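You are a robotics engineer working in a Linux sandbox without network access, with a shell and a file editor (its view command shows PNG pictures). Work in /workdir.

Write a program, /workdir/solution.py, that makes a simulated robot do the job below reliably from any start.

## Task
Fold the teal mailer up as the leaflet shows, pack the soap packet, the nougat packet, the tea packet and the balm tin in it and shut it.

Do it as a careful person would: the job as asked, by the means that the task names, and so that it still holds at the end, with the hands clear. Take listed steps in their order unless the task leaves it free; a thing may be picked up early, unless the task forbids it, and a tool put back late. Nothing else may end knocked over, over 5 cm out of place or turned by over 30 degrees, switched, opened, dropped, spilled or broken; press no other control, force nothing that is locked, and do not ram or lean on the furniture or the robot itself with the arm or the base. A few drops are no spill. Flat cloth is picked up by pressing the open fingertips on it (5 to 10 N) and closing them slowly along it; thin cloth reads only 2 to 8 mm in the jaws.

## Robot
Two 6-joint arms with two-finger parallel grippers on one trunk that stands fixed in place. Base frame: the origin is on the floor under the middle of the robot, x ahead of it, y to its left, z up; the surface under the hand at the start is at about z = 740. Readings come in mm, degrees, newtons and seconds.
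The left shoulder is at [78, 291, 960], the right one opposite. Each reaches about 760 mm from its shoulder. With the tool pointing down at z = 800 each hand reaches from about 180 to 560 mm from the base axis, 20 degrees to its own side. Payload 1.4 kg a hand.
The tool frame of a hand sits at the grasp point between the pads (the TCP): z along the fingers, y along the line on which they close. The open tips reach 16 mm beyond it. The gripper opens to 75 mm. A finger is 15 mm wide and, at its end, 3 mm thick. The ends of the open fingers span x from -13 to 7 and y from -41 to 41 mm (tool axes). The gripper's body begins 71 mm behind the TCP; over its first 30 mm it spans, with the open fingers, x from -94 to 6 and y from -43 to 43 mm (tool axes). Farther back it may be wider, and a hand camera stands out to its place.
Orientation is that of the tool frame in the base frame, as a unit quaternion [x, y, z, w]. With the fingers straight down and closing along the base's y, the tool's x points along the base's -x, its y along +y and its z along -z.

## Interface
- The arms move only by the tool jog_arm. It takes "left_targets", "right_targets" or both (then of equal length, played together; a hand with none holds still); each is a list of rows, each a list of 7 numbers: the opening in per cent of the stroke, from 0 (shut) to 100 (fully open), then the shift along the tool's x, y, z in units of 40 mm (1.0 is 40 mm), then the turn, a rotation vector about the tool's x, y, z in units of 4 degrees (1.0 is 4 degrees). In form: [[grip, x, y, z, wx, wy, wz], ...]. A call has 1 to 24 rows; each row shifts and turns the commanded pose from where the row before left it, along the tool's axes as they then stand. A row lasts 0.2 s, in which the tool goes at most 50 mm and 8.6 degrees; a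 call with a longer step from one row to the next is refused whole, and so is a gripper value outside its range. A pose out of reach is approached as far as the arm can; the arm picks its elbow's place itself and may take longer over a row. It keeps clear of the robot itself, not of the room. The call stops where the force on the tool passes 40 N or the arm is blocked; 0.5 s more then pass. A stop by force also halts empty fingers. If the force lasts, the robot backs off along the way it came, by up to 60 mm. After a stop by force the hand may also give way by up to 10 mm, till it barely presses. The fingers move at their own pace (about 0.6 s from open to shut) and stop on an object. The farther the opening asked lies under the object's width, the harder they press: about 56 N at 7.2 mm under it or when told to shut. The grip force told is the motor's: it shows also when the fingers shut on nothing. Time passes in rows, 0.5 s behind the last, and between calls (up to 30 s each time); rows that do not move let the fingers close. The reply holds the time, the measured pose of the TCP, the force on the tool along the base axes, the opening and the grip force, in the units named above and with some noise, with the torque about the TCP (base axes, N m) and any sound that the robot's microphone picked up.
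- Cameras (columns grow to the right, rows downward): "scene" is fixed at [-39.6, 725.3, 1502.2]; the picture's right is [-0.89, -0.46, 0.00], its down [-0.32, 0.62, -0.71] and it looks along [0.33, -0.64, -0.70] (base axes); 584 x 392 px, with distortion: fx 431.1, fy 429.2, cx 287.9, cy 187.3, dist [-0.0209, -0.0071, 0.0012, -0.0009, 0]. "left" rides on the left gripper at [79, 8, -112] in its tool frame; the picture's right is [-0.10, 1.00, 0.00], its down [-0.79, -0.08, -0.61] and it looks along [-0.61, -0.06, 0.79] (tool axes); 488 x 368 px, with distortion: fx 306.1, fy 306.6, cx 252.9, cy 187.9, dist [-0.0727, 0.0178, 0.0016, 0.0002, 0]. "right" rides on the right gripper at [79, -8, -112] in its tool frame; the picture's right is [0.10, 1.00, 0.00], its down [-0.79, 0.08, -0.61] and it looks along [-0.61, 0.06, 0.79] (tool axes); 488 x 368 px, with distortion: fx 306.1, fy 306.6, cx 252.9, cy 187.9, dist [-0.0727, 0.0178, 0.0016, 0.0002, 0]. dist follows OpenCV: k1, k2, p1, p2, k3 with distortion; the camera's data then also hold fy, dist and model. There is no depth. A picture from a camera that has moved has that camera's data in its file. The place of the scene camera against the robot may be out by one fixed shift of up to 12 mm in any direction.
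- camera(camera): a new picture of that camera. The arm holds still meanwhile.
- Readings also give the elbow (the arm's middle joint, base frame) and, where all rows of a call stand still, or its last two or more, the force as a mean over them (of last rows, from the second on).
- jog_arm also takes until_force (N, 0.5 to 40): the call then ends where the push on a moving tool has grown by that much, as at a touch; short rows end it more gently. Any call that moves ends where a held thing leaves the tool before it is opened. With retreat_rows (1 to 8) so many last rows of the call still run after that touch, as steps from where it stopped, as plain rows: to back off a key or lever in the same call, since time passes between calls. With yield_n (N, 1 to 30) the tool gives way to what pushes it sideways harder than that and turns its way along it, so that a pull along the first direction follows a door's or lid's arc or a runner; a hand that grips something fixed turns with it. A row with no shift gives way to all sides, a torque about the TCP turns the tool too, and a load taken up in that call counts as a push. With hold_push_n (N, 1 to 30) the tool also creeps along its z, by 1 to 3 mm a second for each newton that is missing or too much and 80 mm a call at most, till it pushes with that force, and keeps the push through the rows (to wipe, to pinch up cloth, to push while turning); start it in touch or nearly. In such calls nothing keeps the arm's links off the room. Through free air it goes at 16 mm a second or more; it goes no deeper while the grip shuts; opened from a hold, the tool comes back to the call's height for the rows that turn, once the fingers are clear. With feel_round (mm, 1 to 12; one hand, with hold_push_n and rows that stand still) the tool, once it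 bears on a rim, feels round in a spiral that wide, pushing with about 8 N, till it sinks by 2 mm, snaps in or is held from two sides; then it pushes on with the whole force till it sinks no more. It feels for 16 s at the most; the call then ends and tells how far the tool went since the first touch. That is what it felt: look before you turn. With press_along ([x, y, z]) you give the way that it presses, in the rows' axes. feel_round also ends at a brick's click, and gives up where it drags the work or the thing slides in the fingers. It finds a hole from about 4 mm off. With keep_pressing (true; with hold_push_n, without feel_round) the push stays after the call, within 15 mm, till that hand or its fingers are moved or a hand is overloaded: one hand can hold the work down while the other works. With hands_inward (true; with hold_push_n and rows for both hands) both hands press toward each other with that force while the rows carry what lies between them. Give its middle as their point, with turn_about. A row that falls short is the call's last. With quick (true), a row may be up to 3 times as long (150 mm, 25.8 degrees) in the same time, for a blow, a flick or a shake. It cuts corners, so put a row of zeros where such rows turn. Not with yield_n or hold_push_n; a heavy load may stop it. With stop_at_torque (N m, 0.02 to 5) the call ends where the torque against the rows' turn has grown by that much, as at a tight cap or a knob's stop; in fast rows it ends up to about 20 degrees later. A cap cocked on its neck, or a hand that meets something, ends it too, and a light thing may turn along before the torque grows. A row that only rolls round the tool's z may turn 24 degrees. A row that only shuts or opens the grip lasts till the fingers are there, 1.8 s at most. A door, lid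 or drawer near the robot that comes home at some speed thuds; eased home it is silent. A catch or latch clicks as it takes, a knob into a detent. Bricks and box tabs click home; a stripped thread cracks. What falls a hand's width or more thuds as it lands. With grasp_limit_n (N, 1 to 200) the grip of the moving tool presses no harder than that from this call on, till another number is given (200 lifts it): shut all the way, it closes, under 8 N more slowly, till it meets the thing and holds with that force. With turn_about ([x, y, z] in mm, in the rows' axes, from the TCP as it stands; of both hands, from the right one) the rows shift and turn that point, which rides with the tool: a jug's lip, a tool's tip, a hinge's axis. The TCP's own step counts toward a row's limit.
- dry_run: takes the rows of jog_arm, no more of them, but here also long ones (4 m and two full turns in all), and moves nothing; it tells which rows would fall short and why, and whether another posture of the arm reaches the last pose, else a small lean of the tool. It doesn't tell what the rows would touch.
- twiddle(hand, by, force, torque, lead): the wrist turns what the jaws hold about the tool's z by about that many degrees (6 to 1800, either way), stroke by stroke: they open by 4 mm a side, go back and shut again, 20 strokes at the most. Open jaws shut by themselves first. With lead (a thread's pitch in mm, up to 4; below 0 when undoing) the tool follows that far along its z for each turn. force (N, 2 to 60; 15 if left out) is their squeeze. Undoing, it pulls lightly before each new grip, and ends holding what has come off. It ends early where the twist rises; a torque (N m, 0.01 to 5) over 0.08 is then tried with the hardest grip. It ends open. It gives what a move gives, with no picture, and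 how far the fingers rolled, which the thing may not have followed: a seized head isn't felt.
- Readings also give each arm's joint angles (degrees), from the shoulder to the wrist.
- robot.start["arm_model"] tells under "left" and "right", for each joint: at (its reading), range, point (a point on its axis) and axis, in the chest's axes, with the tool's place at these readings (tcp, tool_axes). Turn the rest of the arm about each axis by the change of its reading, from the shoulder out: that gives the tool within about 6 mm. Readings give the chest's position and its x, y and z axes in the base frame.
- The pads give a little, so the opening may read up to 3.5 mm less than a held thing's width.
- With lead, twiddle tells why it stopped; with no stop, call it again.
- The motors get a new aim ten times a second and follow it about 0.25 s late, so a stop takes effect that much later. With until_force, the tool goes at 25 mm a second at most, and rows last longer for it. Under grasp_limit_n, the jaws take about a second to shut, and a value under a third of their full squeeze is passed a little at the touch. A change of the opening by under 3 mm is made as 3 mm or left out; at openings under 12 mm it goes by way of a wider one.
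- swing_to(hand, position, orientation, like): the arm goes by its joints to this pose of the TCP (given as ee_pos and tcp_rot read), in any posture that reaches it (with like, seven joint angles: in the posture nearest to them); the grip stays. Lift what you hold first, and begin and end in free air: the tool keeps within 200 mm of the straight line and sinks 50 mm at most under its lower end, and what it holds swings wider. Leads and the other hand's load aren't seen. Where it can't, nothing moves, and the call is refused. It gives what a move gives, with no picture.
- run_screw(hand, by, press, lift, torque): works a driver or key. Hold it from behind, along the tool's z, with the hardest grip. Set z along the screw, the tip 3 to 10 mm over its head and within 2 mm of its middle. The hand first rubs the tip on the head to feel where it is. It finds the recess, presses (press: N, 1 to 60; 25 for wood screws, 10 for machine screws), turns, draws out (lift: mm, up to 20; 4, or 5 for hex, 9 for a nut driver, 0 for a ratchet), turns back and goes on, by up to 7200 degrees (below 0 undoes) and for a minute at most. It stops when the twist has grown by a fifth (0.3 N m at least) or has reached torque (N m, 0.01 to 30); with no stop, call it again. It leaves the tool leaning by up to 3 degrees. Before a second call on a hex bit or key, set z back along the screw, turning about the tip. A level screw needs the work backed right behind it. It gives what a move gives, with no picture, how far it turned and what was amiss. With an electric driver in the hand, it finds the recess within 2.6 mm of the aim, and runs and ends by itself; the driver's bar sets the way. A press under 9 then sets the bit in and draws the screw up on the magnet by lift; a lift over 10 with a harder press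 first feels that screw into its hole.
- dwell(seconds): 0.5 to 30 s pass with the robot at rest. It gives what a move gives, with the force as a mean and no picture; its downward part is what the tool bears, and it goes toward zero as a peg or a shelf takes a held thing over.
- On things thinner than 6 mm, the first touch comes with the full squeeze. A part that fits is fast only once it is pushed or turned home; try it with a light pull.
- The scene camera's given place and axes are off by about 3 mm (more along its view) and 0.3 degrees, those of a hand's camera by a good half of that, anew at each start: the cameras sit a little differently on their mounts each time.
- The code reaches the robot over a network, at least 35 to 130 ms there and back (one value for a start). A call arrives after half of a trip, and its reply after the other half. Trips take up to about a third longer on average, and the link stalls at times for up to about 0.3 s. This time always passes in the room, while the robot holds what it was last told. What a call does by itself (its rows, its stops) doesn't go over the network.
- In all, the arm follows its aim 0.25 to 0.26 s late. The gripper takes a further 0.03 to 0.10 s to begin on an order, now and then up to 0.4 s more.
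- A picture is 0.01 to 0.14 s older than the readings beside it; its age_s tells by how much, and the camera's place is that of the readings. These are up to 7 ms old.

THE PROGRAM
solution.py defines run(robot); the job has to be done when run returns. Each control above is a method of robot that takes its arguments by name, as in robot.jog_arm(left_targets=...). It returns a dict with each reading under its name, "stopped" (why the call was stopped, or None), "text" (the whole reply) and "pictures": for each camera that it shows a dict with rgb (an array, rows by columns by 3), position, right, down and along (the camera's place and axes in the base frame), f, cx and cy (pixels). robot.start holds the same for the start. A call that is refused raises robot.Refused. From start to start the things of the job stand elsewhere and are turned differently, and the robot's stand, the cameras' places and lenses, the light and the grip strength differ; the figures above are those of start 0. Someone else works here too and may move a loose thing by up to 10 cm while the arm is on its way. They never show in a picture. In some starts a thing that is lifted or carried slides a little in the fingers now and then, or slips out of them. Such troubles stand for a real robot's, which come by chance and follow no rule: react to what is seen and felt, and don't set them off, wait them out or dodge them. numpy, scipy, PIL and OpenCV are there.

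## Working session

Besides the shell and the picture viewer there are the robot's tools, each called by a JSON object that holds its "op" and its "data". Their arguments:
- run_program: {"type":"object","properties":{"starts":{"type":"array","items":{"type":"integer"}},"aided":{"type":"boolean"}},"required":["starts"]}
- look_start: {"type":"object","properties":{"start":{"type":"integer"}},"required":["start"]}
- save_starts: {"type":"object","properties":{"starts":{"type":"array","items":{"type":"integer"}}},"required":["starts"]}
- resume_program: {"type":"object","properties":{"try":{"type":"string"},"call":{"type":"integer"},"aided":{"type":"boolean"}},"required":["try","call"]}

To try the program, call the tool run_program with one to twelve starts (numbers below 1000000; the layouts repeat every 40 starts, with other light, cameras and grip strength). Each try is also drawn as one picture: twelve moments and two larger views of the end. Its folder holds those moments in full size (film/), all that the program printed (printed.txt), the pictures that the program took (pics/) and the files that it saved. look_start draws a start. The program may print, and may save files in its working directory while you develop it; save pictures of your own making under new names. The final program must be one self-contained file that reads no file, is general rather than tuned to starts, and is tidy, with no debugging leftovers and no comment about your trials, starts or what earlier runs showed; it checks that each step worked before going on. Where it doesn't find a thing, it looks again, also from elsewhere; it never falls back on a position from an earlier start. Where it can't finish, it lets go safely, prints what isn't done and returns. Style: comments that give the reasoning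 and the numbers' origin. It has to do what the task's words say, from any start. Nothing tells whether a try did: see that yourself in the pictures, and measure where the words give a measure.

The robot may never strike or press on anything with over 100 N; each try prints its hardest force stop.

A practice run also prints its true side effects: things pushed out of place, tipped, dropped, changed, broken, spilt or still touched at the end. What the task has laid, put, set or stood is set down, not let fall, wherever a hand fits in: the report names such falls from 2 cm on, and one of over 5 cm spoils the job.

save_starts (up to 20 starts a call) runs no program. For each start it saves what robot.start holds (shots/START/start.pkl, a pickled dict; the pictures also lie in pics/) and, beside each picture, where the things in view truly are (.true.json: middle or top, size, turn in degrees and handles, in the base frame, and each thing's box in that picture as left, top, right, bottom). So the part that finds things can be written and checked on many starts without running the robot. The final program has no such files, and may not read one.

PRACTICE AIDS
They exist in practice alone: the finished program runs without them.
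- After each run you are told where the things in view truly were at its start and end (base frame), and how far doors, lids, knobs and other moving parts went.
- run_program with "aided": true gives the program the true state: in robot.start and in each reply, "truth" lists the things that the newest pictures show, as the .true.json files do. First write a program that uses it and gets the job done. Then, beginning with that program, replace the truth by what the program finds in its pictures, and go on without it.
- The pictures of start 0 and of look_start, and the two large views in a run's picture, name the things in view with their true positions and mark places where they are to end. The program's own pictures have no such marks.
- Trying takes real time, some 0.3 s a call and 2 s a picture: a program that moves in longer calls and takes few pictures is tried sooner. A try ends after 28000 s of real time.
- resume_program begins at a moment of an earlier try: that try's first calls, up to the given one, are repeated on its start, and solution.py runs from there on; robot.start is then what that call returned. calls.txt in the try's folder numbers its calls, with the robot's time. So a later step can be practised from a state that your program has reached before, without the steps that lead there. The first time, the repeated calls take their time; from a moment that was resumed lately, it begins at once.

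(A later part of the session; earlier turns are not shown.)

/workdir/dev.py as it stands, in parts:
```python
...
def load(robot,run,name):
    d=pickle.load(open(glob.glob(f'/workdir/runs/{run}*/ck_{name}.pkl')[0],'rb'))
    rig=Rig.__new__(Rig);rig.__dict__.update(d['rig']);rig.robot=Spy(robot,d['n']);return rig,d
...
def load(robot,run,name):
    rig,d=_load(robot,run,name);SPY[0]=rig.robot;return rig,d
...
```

```bash
cd /workdir; cat src/c_view.py src/d_blank.py src/f_fold.py
```

```text
# ----------------------------------------------------------------- pictures

class View:
    """A picture with its camera's model."""

    def __init__(self, data, name):
        self.name = name
        self.rgb = np.asarray(data["rgb"])
        axes = np.array([data["right"], data["down"], data["along"]], float).T
        self.place = pose(data["position"], Rotation.from_matrix(axes).as_matrix())
        self.focal = np.array([data["f"], data.get("fy", data["f"])], float)
        self.centre = np.array([data["cx"], data["cy"]], float)
        self.dist = np.array(data.get("dist", np.zeros(5)), float)
        r, g, b = cv2.split(cv2.GaussianBlur(self.rgb.astype(np.float32), (0, 0), 0.7))
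        # Teal has much less red than green and blue, wood much more, and the grey robot
        # lies between; the 30 keeps the grain of dark pixels from counting as colour.
        self.cool = ((g + b) / 2 - r) / (r + g + b + 30)
        self.teal = self.cool > 0.07
        self.warm = (self.cool < -0.08) & (r > 70)

    def project(self, points, place=None):
        place = self.place if place is None else place
        local = (np.asarray(points, float) - place[:3, 3]) @ place[:3, :3]
        depth = np.maximum(local[..., 2], 1e-3)
        x, y = local[..., 0] / depth, local[..., 1] / depth
        k1, k2, p1, p2, k3 = self.dist
        r2 = np.minimum(x * x + y * y, 1.5)     # beyond the picture the polynomial folds back
        radial = 1 + r2 * (k1 + r2 * (k2 + r2 * k3))
        flat = np.stack([x * radial + 2 * p1 * x * y + p2 * (r2 + 2 * x * x),
                         y * radial + p1 * (r2 + 2 * y * y) + 2 * p2 * x * y], -1)
        return np.clip(flat * self.focal + self.centre, -1e4, 1e4)

    def on_level(self, pixels, z):
        """Where the rays through these pixels meet the level plane at height z."""
        matrix = np.array([[self.focal[0], 0, self.centre[0]], [0, self.focal[1], self.centre[1]], [0, 0, 1]])
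        flat = cv2.undistortPoints(np.asarray(pixels, float).reshape(-1, 1, 2), matrix, self.dist).reshape(-1, 2)
        rays = np.c_[flat, np.ones(len(flat))] @ self.place[:3, :3].T
        return self.place[:3, 3] + rays * ((z - self.place[2, 3]) / rays[:, 2])[:, None]

    @staticmethod
    def sample(image, pixels):
        pixels = np.asarray(pixels, np.float32)
        grid = pixels.reshape(-1, pixels.shape[-2], 2)
        values = cv2.remap(image.astype(np.float32), grid[..., 0], grid[..., 1], cv2.INTER_LINEAR)
        return values.reshape(pixels.shape[:-1] + image.shape[2:])
# ------------------------------------------------------------ the flat blank
# Box frame: origin on the table under the middle of the floor panel, x along the
# long side, y toward the lid, z up. All sizes were measured on the blank, in mm.

TABLE = 740.0
CARD = 3.0
HALF_OUTLINE = [
    (0, -104.5), (7, -107.5), (10.5, -114.6), (95, -114.6), (95, -112.8), (122, -110.6), (146.5, -97.6),
    (146.5, -60), (146.5, -57.9), (156.3, -57.9), (163, -54), (218.8, -50.9), (218.8, 50.9), (163, 54),
    (156.3, 57.9), (146.5, 57.9), (146.5, 60), (146.5, 97.6), (122, 110.4), (95, 112.3), (95, 114.6), (87, 117),
    (99.5, 120.8), (112, 130), (125.5, 147.6), (135, 164.2), (135, 200.4), (87.2, 216.6), (87.2, 224.3),
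    (81.9, 224.3), (81.9, 256), (78.6, 266.4), (72, 272.6), (62, 275.8), (0, 275.8)]
OUTLINE = np.array(HALF_OUTLINE + [(-x, y) for x, y in HALF_OUTLINE[-2:0:-1]], float)


def edge_points(polygon, spacing=4.0, shortest=8.0):
    """Points along an anticlockwise polygon's sides, with their outward normals."""
    points, normals = [], []
    for a, b in zip(polygon, np.roll(polygon, -1, 0)):
        length = np.linalg.norm(b - a)
        if length >= shortest:
            count = max(1, int(length / spacing))
            points += [a + (b - a) * (i + 0.5) / count for i in range(count)]
            normals += [np.array([b[1] - a[1], a[0] - b[0]]) / length] * count
    return np.array(points), np.array(normals)


def match_outline(view, place, reach):
    """Pair the blank's outline, seen from `place` (box frame), with the teal-to-wood edges within
    `reach` pixels. Gives the model points, the pixels found and the edges' normals there."""
    flat, normal = edge_points(OUTLINE)
    # An edge that faces the camera shows the card's dark side, which ends on the table.
    facing = ((place[:2, 3] - flat) * normal).sum(1) > 0
    points = np.c_[flat, np.where(facing, 0, CARD)]
    pixels = view.project(points, place)
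    along = view.project(points + np.c_[-normal[:, 1], normal[:, 0], 0 * facing], place) - pixels
    across = np.c_[along[:, 1], -along[:, 0]] / (np.linalg.norm(along, axis=1)[:, None] + 1e-9)
    outward = view.project(points + np.c_[normal, 0 * facing], place) - pixels
    across *= np.sign((outward * across).sum(1))[:, None]
    offsets = np.arange(-reach - 3, reach + 3.1, 0.5)
    lines = pixels[:, None] + across[:, None] * offsets[None, :, None]
    teal, warm, red = (view.sample(image, lines) for image in (view.teal, view.warm, view.rgb[..., 0]))
    rise = (red[:, 7:-5] - red[:, 5:-7]).clip(0) * (teal[:, :-12] > 0.5) * (warm[:, 12:] > 0.5)
    offsets = offsets[6:-6]
    score = rise / (1 + (offsets / reach) ** 2)
    weight = rise ** 2 * (np.abs(np.arange(len(offsets)) - score.argmax(1)[:, None]) <= 3)
    found = pixels + across * ((weight * offsets).sum(1) / (weight.sum(1) + 1e-9))[:, None]
    good = score.max(1) > 3
    return points[good], found[good], across[good]


def edge_misses(view, place, matches):
    points, pixels, normals = matches
    return ((view.project(points, place) - pixels) * normals).sum(1)


def fit_camera(view, guess, reaches=(45, 45, 30, 30, 20, 12, 8, 5, 3, 3)):
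    """The camera's pose over the flat blank, from its outline. An uncalibrated hand camera is
    mostly turned (up to 6 degrees, 35 pixels), so its position is held while the search is wide."""
    place = guess
    for reach in reaches:
        matches = match_outline(view, place, reach)
        if len(matches[0]) < 30:
            return None

        def moved(x, place=place):
            return pose(place[:3, 3] + x[:3], from_rotvec(x[3:] / 3.5) @ place[:3, :3])

        def misses(x):
            trial = moved(x)
            drift = (trial[:3, 3] - guess[:3, 3]) * (0.1 if reach > 10 else 0.02)
            return np.r_[edge_misses(view, trial, matches), drift]

        place = moved(least_squares(misses, np.zeros(6), loss="cauchy", f_scale=max(0.5, reach / 8)).x)
    if np.median(np.abs(edge_misses(view, place, matches))) > 0.6:
        return None
    return place, matches


def calibrate(rig, sightings, box):
    """Fit both arms' joint offsets, the cameras' seats and the blank's pose to hand pictures of it.
    The priors are the stated errors: a degree at the shoulder, up to three at the wrist, 2 mm at a seat."""
    spread = np.tile(np.r_[0.8, 1.0, 1.5, 2.0, 2.0, 3.0, 1.2, 1.2, 2.0, 0.2, 0.2, 0.2], 2)
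    notes = []
    for view, place, matches in sightings:
        # How firmly the picture fixes each way of moving the camera; edges are good to about half a
        # pixel but err together, and the arm's play adds about 1 mm and 0.25 degrees that no model has.
        base = edge_misses(view, place, matches)
        jac = np.array([edge_misses(view, place @ pose(d[:3], from_rotvec(d[3:])), matches) - base
                        for d in np.eye(6) * 0.01]).T / 0.01
        covariance = np.linalg.inv(jac.T @ jac / 1.5 ** 2 + 1e-4 * np.eye(6))
        covariance += np.diag([1.0] * 3 + [0.2] * 3) ** 2
        arm = rig.arms[view.name]
        notes.append((view, place, np.linalg.cholesky(np.linalg.inv(covariance)).T, view.q + arm.sag(view.q),
                      inv(arm.forward(view.q)) @ view.tool @ view.seat))

    def unpack(x):
        parts = {h: (p[:6], pose(p[6:9], from_rotvec(p[9:]))) for h, p in zip(HANDS, x[:24].reshape(2, 12))}
        return parts, pose(box[:3, 3] + [x[24], x[25], 0], rz(x[26]) @ box[:3, :3])

    def misses(x):
        parts, trial = unpack(x)
        rows = [x[:24] / spread, x[24:] / (15, 15, 3)]
        for view, place, weight, q, seat in notes:
            offsets, mount = parts[view.name]
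            slip = inv(trial @ place) @ rig.arms[view.name].forward(q + offsets) @ seat @ mount
            rows.append(weight @ np.r_[slip[:3, 3], rotvec(slip[:3, :3])])
        return np.concatenate(rows)

    fit = least_squares(misses, np.zeros(27), loss="soft_l1", f_scale=2.0)
    parts, box = unpack(fit.x)
    for hand, (offsets, mount) in parts.items():
        rig.arms[hand].offsets, rig.arms[hand].mount = offsets, mount
    for hand in HANDS:
        arm = rig.arms[hand]
        rig.aim[hand] = arm.error(rig.joints(hand)) @ rig.command[hand]
    return box, np.sqrt(np.mean(fit.fun[27:] ** 2))
# ----------------------------------------------------------------- folding

UP = np.array([0.0, 0.0, 1.0])


def level(degrees):
    return np.array([cosd(degrees), sind(degrees), 0.0])


def other(hand):
    return RIGHT if hand == LEFT else LEFT


class Crease:
    """A point on a crease of the blank lying on the table, the direction from its flap to
    the panel that the flap folds onto, and the flap's length."""

    def __init__(self, x, y, inward, length):
        self.point, self.inward, self.length = np.array([x, y, 0.0]), inward, length

    def arc(self, radius, angle):
        """The point of the flap's underside at this radius when it is folded by `angle`."""
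        across, out = level(self.inward), CARD / 2
        return (self.point + UP * out + radius * (UP * sind(angle) - across * cosd(angle))
                - out * (UP * cosd(angle) + across * sind(angle)))


class Folder:
    """Hand movements on the mailer, given in its frame."""

    def __init__(self, rig):
        self.rig = rig
        self.box = np.eye(4)

    def at(self, point, rot, jaw=0.0):
        """The tool pose that puts the fingertips (or the one `jaw` mm along the tool's y) on a point."""
        return self.box @ pose(np.asarray(point, float) - rot @ (0, jaw, TIP), rot)

    def tip(self, hand, jaw=0.0):
        return apply(inv(self.box) @ self.rig.where(hand), (0, jaw, TIP))

    def choose(self, hand, options, path_of):
        """Of several ways to hold the hand, the one that keeps farthest from the joints' limits."""
        scores = [self.rig.ease(hand, path_of(option)) for option in options]
        if max(scores) < 0:
            raise Trouble(f"the {hand} arm can't reach the mailer there")
        return options[int(np.argmax(scores))]

    def park(self, *hands):
        self.rig.travel({h: pose((230, 400 * self.rig.arms[h].side, 1000), hand_down(0)) for h in hands})

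    def rise(self, hand, by=70.0):
        aim = self.rig.aim[hand]
        self.rig.play({hand: [aim] + self.rig.steps(aim, [shifted(aim, UP * by)], 25)})

    def press(self, hand, target, force, jaw=0.0):
        """Come down on a pose from 12 mm above, slowly as the table is hard, and lean on it."""
        rig = self.rig
        rows = rig.steps(rig.aim[hand], [shifted(target, UP * 12)], 25)
        rows += rig.steps(rows[-1], [target], 4)
        pushes = [np.zeros(3)] * len(rows) + [(0, 0, -f, jaw) for f in np.linspace(3, force, 5)]
        rig.play({hand: rows + [target] * 6}, pushes={hand: pushes})

    def hold(self, hand, point, lean, toward, force=15.0):
        """Pin the card down with shut fingertips."""
        def target(heading):
            return self.at((*point, CARD + 3 * sind(lean)), hand_down(heading, lean, toward))

        heading = self.choose(hand, (toward + 90, toward - 90), lambda h: [target(h)])
        self.rig.travel({hand: shifted(target(heading), UP * 80)}, {hand: 0})
        self.press(hand, target(heading), force)
        note('hold', self.tip(hand), self.rig.force(hand))

    def prise_path(self, crease, heading, pitch=0.0):
        across = level(crease.inward)
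        jaw = np.sign(hand_down(heading)[:, 1] @ across) / 2
        inside = (STROKE - crease.length) * 0.55

        def rolled(angle, width):
            rot = turn(np.cross(UP, across), angle) @ hand_down(heading, pitch, heading)
            return self.at(crease.point + across * inside + UP * CARD, rot, jaw * width)

        return rolled, jaw, crease.length + inside

    def prise(self, hand, crease, roll=22.0):
        """Lift a flap off the table. No fingertip gets under flat card, so one finger presses beside
        the crease while the other squeezes the flap's edge, and the hand rolls about the first."""
        rig = self.rig

        def path(option):
            rolled, _, width = self.prise_path(crease, *option)
            return [rolled(0, STROKE), rolled(roll, width)]

        option = self.choose(hand, [(crease.inward + s, p) for s in (90, -90) for p in (0, 15)], path)
        rolled, jaw, width = self.prise_path(crease, *option)
        flat, force = -2.5, 22.0        # the outer finger stands on the table, a card's thickness lower
        rig.travel({hand: shifted(rolled(flat, STROKE), UP * 60)}, {hand: STROKE})
        self.press(hand, rolled(flat, STROKE), force, 0.7 * jaw * STROKE)
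        rig.play({hand: [rolled(flat, width)] * 6}, {hand: 0}, {hand: [(0, 0, -force, 0.85 * jaw * width)]},
                 grasp_limit_n=12)
        caught = rig.gap(hand)
        note('prise', option, 'caught', caught, width, self.tip(hand, jaw * caught))
        rows = [rolled(a, width) for a in np.arange(flat, roll, 2.5)] + [rolled(roll, width)] * 8
        rig.play({hand: rows}, pushes={hand: [(0, 0, -force, 1.1 * jaw * width)]})
        kept = rig.gap(hand)
        note('  kept', kept)
        rig.play({hand: [rolled(roll, width)] * 3}, {hand: STROKE}, {hand: [(0, 0, -force, jaw * width)]},
                 grasp_limit_n=200)
        self.rise(hand, 60)
        note('  off')
        return caught > crease.length - 3

    def raise_back(self, lifter):
        rig, holder = self.rig, other(lifter)
        tuck, back = Crease(0, 224.3, -90, 51.5), Crease(0, 56.4, -90, 58)
        self.prise(lifter, tuck)
        self.hold(holder, (0, -25), 50, 90)

        marks = [((0, 290, 14), 55), ((0, 290, 3), 55), ((0, 266, 3), 55), ((0, 262, 30), 55), ((0, 245, 80), 57),
                 ((0, 205, 125), 58), ((0, 160, 150), 58), ((0, 115, 140), 58), ((0, 88, 95), 58),
                 (back.arc(52, 80), 55), (back.arc(50, 100), 45), (back.arc(50, 125), 35), (back.arc(50, 152), 30)]
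        self.sweep(lifter, marks, -90, 15, 4)
        self.rise(holder, 15)
        rig.move(holder, shifted(rig.aim[holder], self.box[:3, :3] @ (0, -70, 70)))

    def sweep(self, hand, marks, inward, seconds, retrace):
        """Slide shut fingertips under a prised flap, carry it over, and hold it there for the crease
        to set. `marks` are tip points with the hand's lean; the first three lead under the flap."""
        rig = self.rig

        def path(heading):
            return [self.at(p, hand_down(heading, lean, inward)) for p, lean in marks]

        poses = path(self.choose(hand, (inward + 90, inward - 90), path))
        rig.travel({hand: shifted(poses[0], UP * 50)}, {hand: 0})
        rig.move(hand, poses[0], pace=20)
        rig.move(hand, *poses[1:3], pace=5)
        note('under', self.tip(hand))
        rig.move(hand, *poses[3:], pace=12)
        rig.settle(hand, poses[-1])
        note('settled', self.tip(hand), rig.force(hand))
        rig.robot.dwell(seconds=seconds)
        back = poses[-2:-1 - retrace:-1]
        rig.move(hand, *back, shifted(back[-1], self.box[:3, :3] @ (UP * 25 - 45 * level(inward))), pace=15)
        note('back off')

    def carry(self, hand, goal, lid=90.0):
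        """Take the blank by the top of its standing lid and set it down at `goal`."""
        rig, start = self.rig, self.box
        top = Crease(0, 56.4, -90, 219).arc(175, lid)

        def path(option):
            heading, pitch = option
            grasp = inv(start) @ self.at(top, hand_down(heading, pitch, heading))
            return [shifted(blend(start, goal, s), UP * up) @ grasp
                    for s, up in ((0, 80), (0, 0), (0, 50), (0.33, 50), (0.67, 50), (1, 50), (1, 0), (1, 80))]

        poses = path(self.choose(hand, [(h, p) for h in (0, 180) for p in (15, 30, 45)], path))
        rig.move(hand, pose((*rig.aim[hand][:2, 3], poses[0][2, 3]), rig.aim[hand][:3, :3]))
        rig.travel({hand: poses[0]}, {hand: STROKE})
        rig.move(hand, poses[1], pace=15)
        rig.grip(hand, 0)
        note('gripped', rig.gap(hand))
        rig.move(hand, *poses[2:6], pace=12, spin=4)
        note('carried')
        rig.move(hand, poses[6], pace=8)
        rig.grip(hand, STROKE)
        rig.move(hand, poses[7], pace=20)
        self.box = goal
        note('put')

    def raise_front(self, hand):
        side = -self.rig.arms[hand].side
        front = Crease(65 * side, -56.4, 90, 58.2)
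        self.prise(hand, front)
        self.hold(other(hand), (-45 * side, 15), 35, 90 - 90 * side)
        x = front.point[0]
        marks = [((x, -128, 14), 45), ((x, -128, 3), 45), ((x, -108, 3), 45)]
        marks += [(front.arc(r, a), lean) for r, a, lean in
                  ((50, 15, 45), (48, 35, 45), (46, 60, 40), (46, 90, 35), (48, 120, 30), (50, 152, 25))]
        self.sweep(hand, marks, 90, 15, 4)
```

```bash
cd /workdir; cat dev.py; cat solution.py; cat last.sh tr.py rect.py mont.py
```

```text
"""dev harness: loads src/*.py into one namespace, logs, checkpoints"""
import glob,pickle,os,time,traceback
for _f in sorted(glob.glob('/workdir/src/*.py')): exec(compile(open(_f).read(),_f,'exec'))
np.set_printoptions(precision=1,suppress=True,linewidth=200)
def log(*a):
    with open('log.txt','a') as f: print(*a,file=f)
SHORT={'front wall':'F','back wall':'B','lid':'lid','tuck flap':'T','left front ear':'lfe','right front ear':'rfe','left back ear':'lbe','right back ear':'rbe','left outer wall':'lo','left wall top':'lt','left inner wall':'li','right outer wall':'ro','right wall top':'rt','right inner wall':'ri','left lid wing':'lw','right lid wing':'rw'}
class Spy:
    def __init__(s,robot,n=0):
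        s.robot=robot;s.Refused=robot.Refused;s.start=dict(robot.start);s.n=n;s.truth={};s.see(robot.start);s.t=0
    def see(s,r):
        s.truth={t['name']:t for t in r.get('truth',[])}
    def __getattr__(s,name):
        def call(**kw):
            r=getattr(s.robot,name)(**kw);s.n+=1;s.see(r);s.t=r.get('time',s.t)
            if r.get('stopped'): log('   #%d stopped: %s'%(s.n,r['stopped']))
            for l in r['text'].split('\n'):
                if any(w in l for w in('sound','short','heard','click','thud','microphone')): log('   #%d'%s.n,l[:200])
            return r
        return call
    def angles(s): return {v:s.truth['teal mailer '+k]['now'] for k,v in SHORT.items() if 'teal mailer '+k in s.truth}
    def state(s,only=None):
        m=s.truth.get('teal mailer');a=s.angles()
        return ('#%d '%s.n)+(f"box {m['centre'][0]:.0f},{m['centre'][1]:.0f},{m['centre'][2]:.0f} y{m['yaw']:.0f} t{m['tilt']} " if m else '')+' '.join(f'{k}={v:.0f}' for k,v in a.items() if (abs(v)>=2 if only is None else k in only))
    def box(s):
        m=s.truth['teal mailer'];return pose([*m['centre'][:2],740],rz(m['yaw']))
def save(name,rig,**kw):
    d={k:v for k,v in rig.__dict__.items() if k!='robot'}
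    pickle.dump(dict(rig=d,n=rig.robot.n,**kw),open(f'ck_{name}.pkl','wb'));log(f'== checkpoint {name} at call {rig.robot.n}')
def load(robot,run,name):
    d=pickle.load(open(glob.glob(f'/workdir/runs/{run}*/ck_{name}.pkl')[0],'rb'))
    rig=Rig.__new__(Rig);rig.__dict__.update(d['rig']);rig.robot=Spy(robot,d['n']);return rig,d
def tipT(B,p,R): return B@pose(np.array(p,float)-R@[0,0,TIP],R)
def tip(rig,h,B): return apply(inv(B)@rig.where(h),[0,0,TIP])
def shot(rig,*cams):
    for c in cams or ['scene']: rig.picture(c)
def relocate(rig,h,B):
    v=rig.picture(h);f=fit_camera(v,inv(B)@v.place,(30,20,12,8,5,3,3))
    Bn=v.place@inv(f[0]);p=apply(inv(Bn)@rig.where(h),[0,0,TIP]);w=apply(Bn,[p[0],p[1],0])
    R=rz(yaw_of(Bn));return pose([*(w-R@[p[0],p[1],0])[:2],740],R)
def ptT(B,p,R,pt): return B@pose(np.array(p,float)-R@np.array(pt,float),R)
def ptat(rig,h,B,pt): return apply(inv(B)@rig.where(h),pt)
def leanof(rig,h,B):
    z=(inv(B)@rig.where(h))[:3,2];return np.degrees([np.arctan2(z[0],-z[2]),np.arctan2(z[1],-z[2])])
def segd(a0,a1,b0,b1):
    u=a1-a0;v=b1-b0;w=a0-b0
    a=(u*u).sum(-1)+1e-9;b=(u*v).sum(-1);c=(v*v).sum(-1)+1e-9;d=(u*w).sum(-1);e=(v*w).sum(-1)
    s=np.clip((b*e-c*d)/(a*c-b*b+1e-6),0,1);t=np.clip((b*s+e)/c,0,1);s=np.clip((b*t-d)/a,0,1)
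    return np.linalg.norm(w+s[...,None]*u-t[...,None]*v,axis=-1)
CAPN=['motor','back','front','cam','brk','rail','f+','f-','g+','g-','fore','wrist','w2']
def capsules(arm,q,op):
    T,P,A=arm.chain(q);s=arm.side;o=op/2
    C=np.array([[-44,0,-170,-44,0,-110,34],[-80,-28,-87,-80,28,-87,17],[-10,-28,-87,-10,28,-87,17],[85,-8,-112,85,8,-112,24],[0,0,-110,70,0,-120,14],[-44,-45,-95,-44,45,-95,14],
     [0,o+2,12,0,o+12,-60,7],[0,-o-2,12,0,-o-12,-60,7],[0,o+2,12,-80,o+12,-58,7],[0,-o-2,12,-80,-o-12,-58,7]],float)
    return np.r_[apply(T,C[:,:3]),P[2:5]],np.r_[apply(T,C[:,3:6]),P[3:6]],np.r_[C[:,6],40,50,30]
def clearance(arms,q,op=(0,0)):
    a0,a1,ra=capsules(arms[LEFT],q[0],op[0]);b0,b1,rb=capsules(arms[RIGHT],q[1],op[1])
    d=segd(a0[:,None],a1[:,None],b0[None],b1[None])-ra[:,None]-rb;i,j=np.unravel_index(d.argmin(),d.shape)
    return round(d.min()),CAPN[i],CAPN[j]
def offline(i=15):
    st=pickle.load(open(f'/workdir/shots/{i}/start.pkl','rb'));return {h:Arm(st,h) for h in HANDS}
def ik(arm,T,push=None):
    az=np.degrees(np.arctan2(T[1,3]-300*arm.side,T[0,3]-60));best=None
    for roll in (0,-80,80):
        c,q,m=arm.command_for(T,np.array([-az,30,90,60,90,roll]),push)
        if m<.5: return q
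def guarded(f):
    def run(robot):
        t=time.time()
        try: f(robot)
        except Exception: log(traceback.format_exc()[-500:])
        log('wall %.0f'%(time.time()-t))
    return run
SPY=[None]
def note(*a): log(*a,'|',SPY[0].state() if SPY[0] else '')
_load=load
def load(robot,run,name):
    rig,d=_load(robot,run,name);SPY[0]=rig.robot;return rig,d
def fresh(robot):
    SPY[0]=Spy(robot);return Rig(SPY[0])
def truebox(spy):
    m=spy.truth['teal mailer'];B=pose([*m['centre'][:2],740],rz(m['yaw']));P=[];Q=[]
    for k,t in spy.truth.items():
        for nm,x in(('left outer wall',-98.3),('right outer wall',98.3)):
            if k.endswith(nm): P.append([x,0]);Q.append(t['pivot'][:2])
        for nm,y in(('front wall',-56.4),('back wall',56.4)):
            if k.endswith(nm): P.append([0,y]);Q.append(t['pivot'][:2])
    P=np.array(P+[[0,0]],float);Q=np.array(Q+[m['centre'][:2]])
    f=lambda x:np.r_[(P@rz(x[2])[:2,:2].T+x[:2]-Q).ravel(),x[2]-m['yaw']]
    x=least_squares(f,[*m['centre'][:2],m['yaw']]).x;return pose([x[0],x[1],740],rz(x[2]))
def cheat(F,off=(3.8,-.4,0)):
    F.rig.picture('scene');F.box=shifted(truebox(F.rig.robot),off);note('box',F.box[:2,3],round(yaw_of(F.box),1))
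import sys; sys.path.insert(0,'/workdir')
from dev import *
@guarded
def run(robot):
    rig,d=load(robot,'026','back');spy=rig.robot;F=Folder(rig);F.box=d['B']
    F.carry(LEFT,pose([430,0,740],rz(-90)),85);F.park(LEFT);cheat(F);save('turned',rig,B=F.box)
    F.raise_front(LEFT);F.rise(RIGHT,120);F.rise(LEFT);F.park(*HANDS);cheat(F);save('front',rig,B=F.box)
ls -d /workdir/runs/*|tail -1
import json,pickle,numpy as np
def truth(i):
    out={}
    for c in ['scene','left','right']:
        d=json.load(open(f'shots/{i}/pics/000_{c}.true.json'))
        for t in d['things']: out.setdefault(t['name'],t)
    return out
def start(i): return pickle.load(open(f'shots/{i}/start.pkl','rb'))
from dev import *
import sys
def rect(v,x0=0,x1=900,y0=-600,y1=600,s=4,z=740):
    X,Y=np.meshgrid(np.arange(x1,x0,-s),np.arange(y1,y0,-s),indexing='ij')
    p=v.project(np.stack([X,Y,0*X+z],-1)).astype(np.float32)
    return cv2.remap(v.rgb,p[...,0],p[...,1],cv2.INTER_LINEAR)
if __name__=='__main__':
    ims=[]
    for i in range(20):
        st=pickle.load(open(f'shots/{i}/start.pkl','rb'));im=rect(View(st['pictures']['scene'],'scene')).copy()
        for x in range(100,900,100): cv2.line(im,(0,(900-x)//4),(300 if x in(300,600) else 12,(900-x)//4),(255,255,255) ,1)
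        cv2.putText(im,str(i),(15,16),0,.6,(255,255,0),2);ims.append(im)
    M=np.vstack([np.hstack(ims[r*5:r*5+5]) for r in range(4)]);cv2.imwrite('v/a.png',M[...,::-1])
import sys,glob,cv2,numpy as np,os
# mont.py out cols scale files...
out,cols,sc=sys.argv[1],int(sys.argv[2]),float(sys.argv[3])
fs=sys.argv[4:]
ims=[]
for f in fs:
    im=cv2.imread(f); im=cv2.resize(im,None,fx=sc,fy=sc,interpolation=cv2.INTER_CUBIC if sc>1 else cv2.INTER_AREA)
    cv2.putText(im,os.path.basename(f)[:-4],(3,14),0,.5,(0,0,0),3);cv2.putText(im,os.path.basename(f)[:-4],(3,14),0,.5,(0,255,255),1);ims.append(im)
h=max(i.shape[0] for i in ims);w=max(i.shape[1] for i in ims)
rows=(len(ims)+cols-1)//cols
M=np.zeros((rows*h,cols*w,3),np.uint8)
for k,i in enumerate(ims): M[k//cols*h:k//cols*h+i.shape[0],k%cols*w:k%cols*w+i.shape[1]]=i
cv2.imwrite(out,M)
```

```bash
cd /workdir; ls runs | tail -8; ls runs/027_start8 runs/027_start8/film; cat runs/027_start8/log.txt; cat runs/025_start8/solution.py; ls v | head -50; ls start0/pics
```

```text
020_start15
021_start15
022_start15
023_start15
024_start15
025_start8
026_start8
027_start8
runs/027_start8:
calls.txt
ck_turned.pkl
film
film.png
log.txt
pics
printed.txt
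solution.py

runs/027_start8/film:
00_55s.png
01_61s.png
02_73s.png
03_79s.png
04_93s.png
05_109s.png
06_116s.png
07_123s.png
08_140s.png
09_140s.png
10_159s.png
11_162s.png
gripped 2.0 | #66 box 375,-89,742 y-10 t0 B=83 T=7 lbe=-8 rbe=-8
carried | #68 box 421,4,779 y-90 t11 B=72 T=8 lbe=-8 rbe=-8
put | #71 box 420,0,741 y-90 t0 B=81 T=10 lbe=-8 rbe=-8
box [423.8  -0.4] -90.0 | #73 box 420,0,741 y-90 t0 rbe=-8
== checkpoint turned at call 73
prise (0, 15) caught 64.7 67.44 [-68.1 -53.6   0.8] | #76 box 418,0,742 y-90 t0 B=81 rbe=-8
  kept 57.3 | #77 box 418,0,741 y-90 t0 F=25 B=81 rbe=-8
  off | #79 box 418,0,741 y-90 t0 F=8 B=80 T=10
hold [49.8 15.3 -1.3] [ 0.7  0.  15.6] | #81 box 403,19,741 y-89 t0 F=8 B=40 rbe=-4 rw=-4
  File "/workdir/src/f_fold.py", line 181, in raise_front
    self.sweep(hand, marks, 90, 15, 4)
    ~~~~~~~~~~^^^^^^^^^^^^^^^^^^^^^^^^
  File "/workdir/src/f_fold.py", line 134, in sweep
    poses = path(self.choose(hand, (inward + 90, inward - 90), path))
                 ~~~~~~~~~~~^^^^^^^^^^^^^^^^^^^^^^^^^^^^^^^^^^^^^^^^
  File "/workdir/src/f_fold.py", line 46, in choose
    raise Trouble(f"the {hand} arm can't reach the mailer there")
dev.Trouble: the left arm can't reach the mailer there

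wall 51
import sys; sys.path.insert(0,'/workdir')
from dev import *
@guarded
def run(robot):
    rig=fresh(robot);spy=rig.robot;F=Folder(rig);F.park(*HANDS)
    rig.picture('scene');B=spy.box();S=[];c=apply(B,[0,55,0])
    for h in HANDS:
        sg=rig.arms[h].side
        for x,y,z,hd,ln,tw in [(300,120,930,-30,-10,-30),(330,0,860,-100,0,0),(400,60,840,20,10,0),(330,60,830,-70,25,-90),(260,0,850,-40,15,90),(420,-40,870,-50,20,-40)]:
            T=pose([x+np.clip(c[0]-388,-20,30),y*sg+.7*c[1],z],hand_down(hd*sg,ln,tw*sg))
            if rig.ease(h,[T])<0: log('skip');continue
            rig.travel({h:T});rig.grip(h,75)
            v=rig.picture(h);f=fit_camera(v,inv(B)@v.place)
            log(h,None if f is None else len(f[1][0]))
            if f: S.append((v,*f))
        F.park(h)
    B2,e=calibrate(rig,S,B);log(e,B2[:3,3],yaw_of(B2),np.load('/workdir/truepose.npy')[8]*[1,1,57.296])
    rig.picture('scene');save('cal',rig,B=B2)
    F.box=B2;F.raise_back(LEFT);rig.picture('scene');save('back',rig,B=B2)
a.png
m0.png
m1.png
s0.png
000_left.json
000_left.png
000_right.json
000_right.png
000_scene.json
000_scene.png
```

View /workdir/start0/pics/000_scene.png

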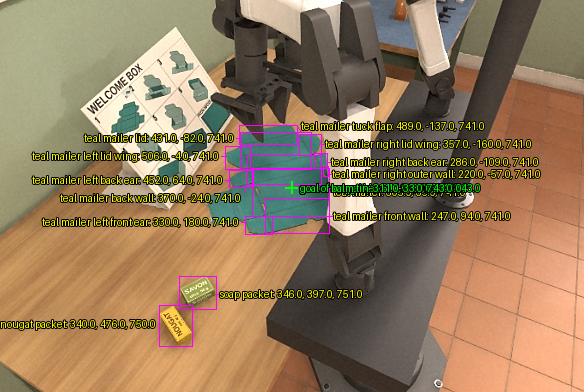

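View /workdir/runs/027_start8/film.png

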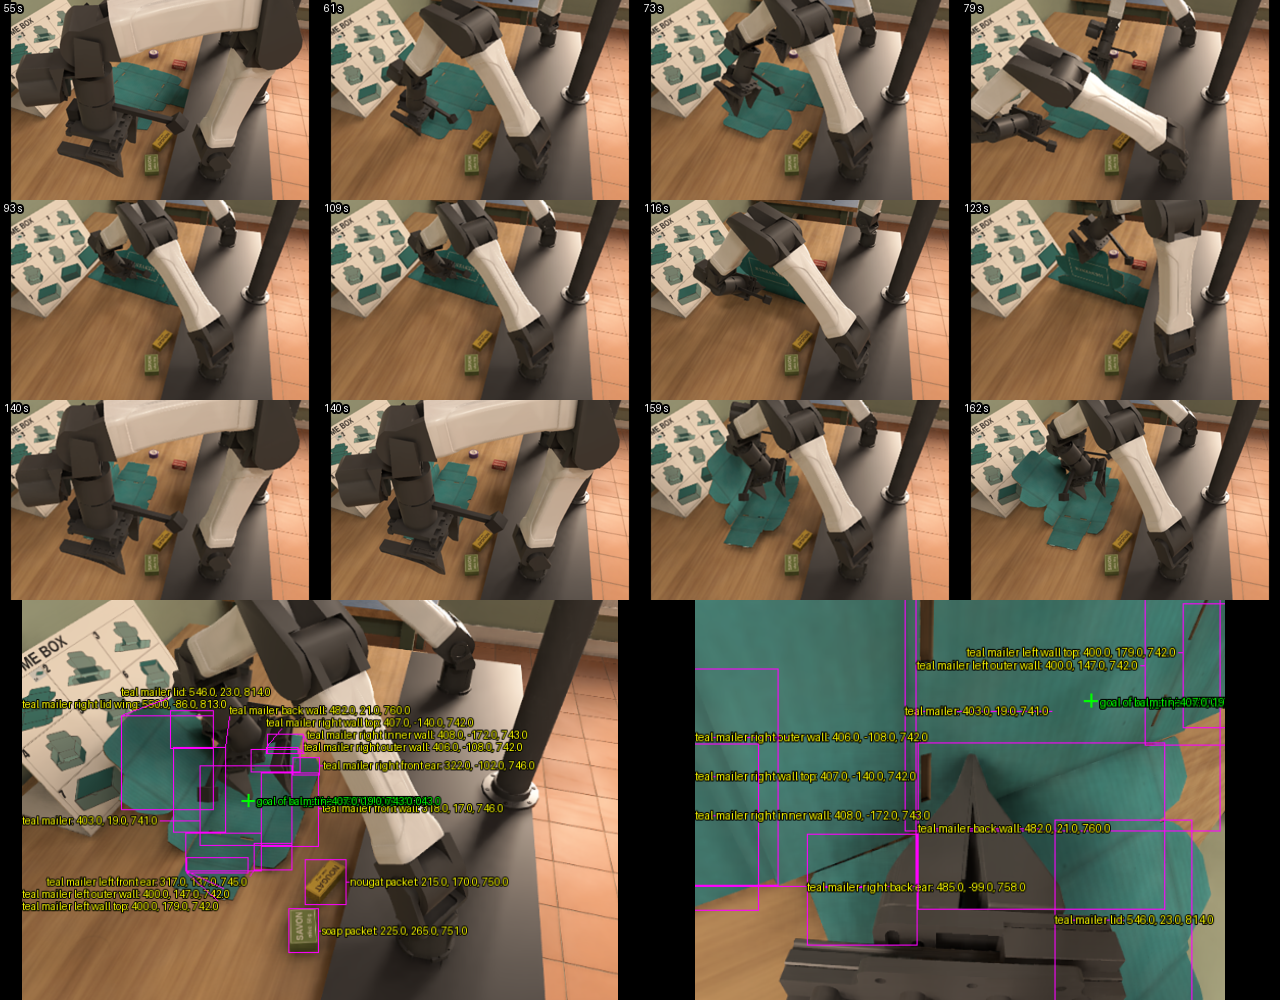

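```bash
cd /workdir; ls runs/027_start8/pics; python mont.py v/a.png 2 1.5 start0/pics/000_left.png start0/pics/000_right.png runs/027_start8/film/06_116s.png runs/027_start8/film/07_123s.png; cat fitbody.py | head -40; cat shots/8/pics/000_scene.true.json | python -c "
import json,sys
d=json.load(sys.stdin)
for t in d['things'][:4]: print(t)"
```

```text
081_scene.json
081_scene.png
095_scene.json
095_scene.png
from dev import *
m,c,recs=pickle.load(open('dry.pkl','rb'))
arms={h:Arm({'arm_model':m,'chest position':c},h) for h in HANDS}
import re
G=np.array([[95,0,-112],[-94,43,-71],[-94,-43,-71],[-94,43,-101],[-94,-43,-101],[6,43,-71],[6,-43,-71],[6,43,-101],[6,-43,-101]],float)
rows=[]
for r in recs:
    for h in HANDS:
        bad=bool(re.search(h+r" hand would fall short: row 1\b[^\n]*robot's body",r['text']))
        T=r['paths'][h][0]
        if T[0,3]>430: continue
        q,_=arms[h].solve(T,r['q'][h]);_,P,_=arms[h].chain(q)
        pts=np.r_[apply(T,G),P[3:6]];rad=np.r_[15,[0]*8,40,40,35]
        rows.append((bad,pts,rad))
print(len(rows),sum(r[0] for r in rows))
best=[]
for X in range(120,220,10):
  for z0,z1 in[(800,900),(840,900),(840,880),(860,920),(820,860)]:
    d=np.array([(np.hypot(np.maximum(p[:,0]-X,0),np.maximum(np.maximum(z0-p[:,2],p[:,2]-z1),0))-r).min() for b,p,r in rows]);b=np.array([r[0] for r in rows])
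    for t in(0,10,20,30): best.append((((d>t)&b).sum()*3+((d<=t)&~b).sum(),X,z0,z1,t,((d>t)&b).sum(),((d<=t)&~b).sum()))
print(sorted(best)[:6])
{'name': 'teal mailer', 'centre': [376.0, -87.0, 741.0], 'size': [196.0, 113.0, 3.0], 'yaw': -10.0, 'tilt': 0, 'foot_top_z': [740.0, 743.0], 'box': [197, 143, 306, 196]}
{'name': 'soap packet', 'centre': [225.0, 265.0, 751.0], 'size': [58.0, 40.0, 22.0], 'yaw': -72.0, 'tilt': 0, 'foot_top_z': [740.0, 762.0], 'box': [261, 302, 290, 345]}
{'name': 'teal mailer inside', 'top': [376.0, -83.0, 743.0], 'size': [152.0, 86.0], 'yaw': -10.0}
{'name': 'nougat packet', 'centre': [215.0, 170.0, 750.0], 'size': [72.0, 30.0, 20.0], 'yaw': 69.0, 'tilt': 0, 'foot_top_z': [740.0, 760.0], 'box': [277, 254, 317, 298]}
```

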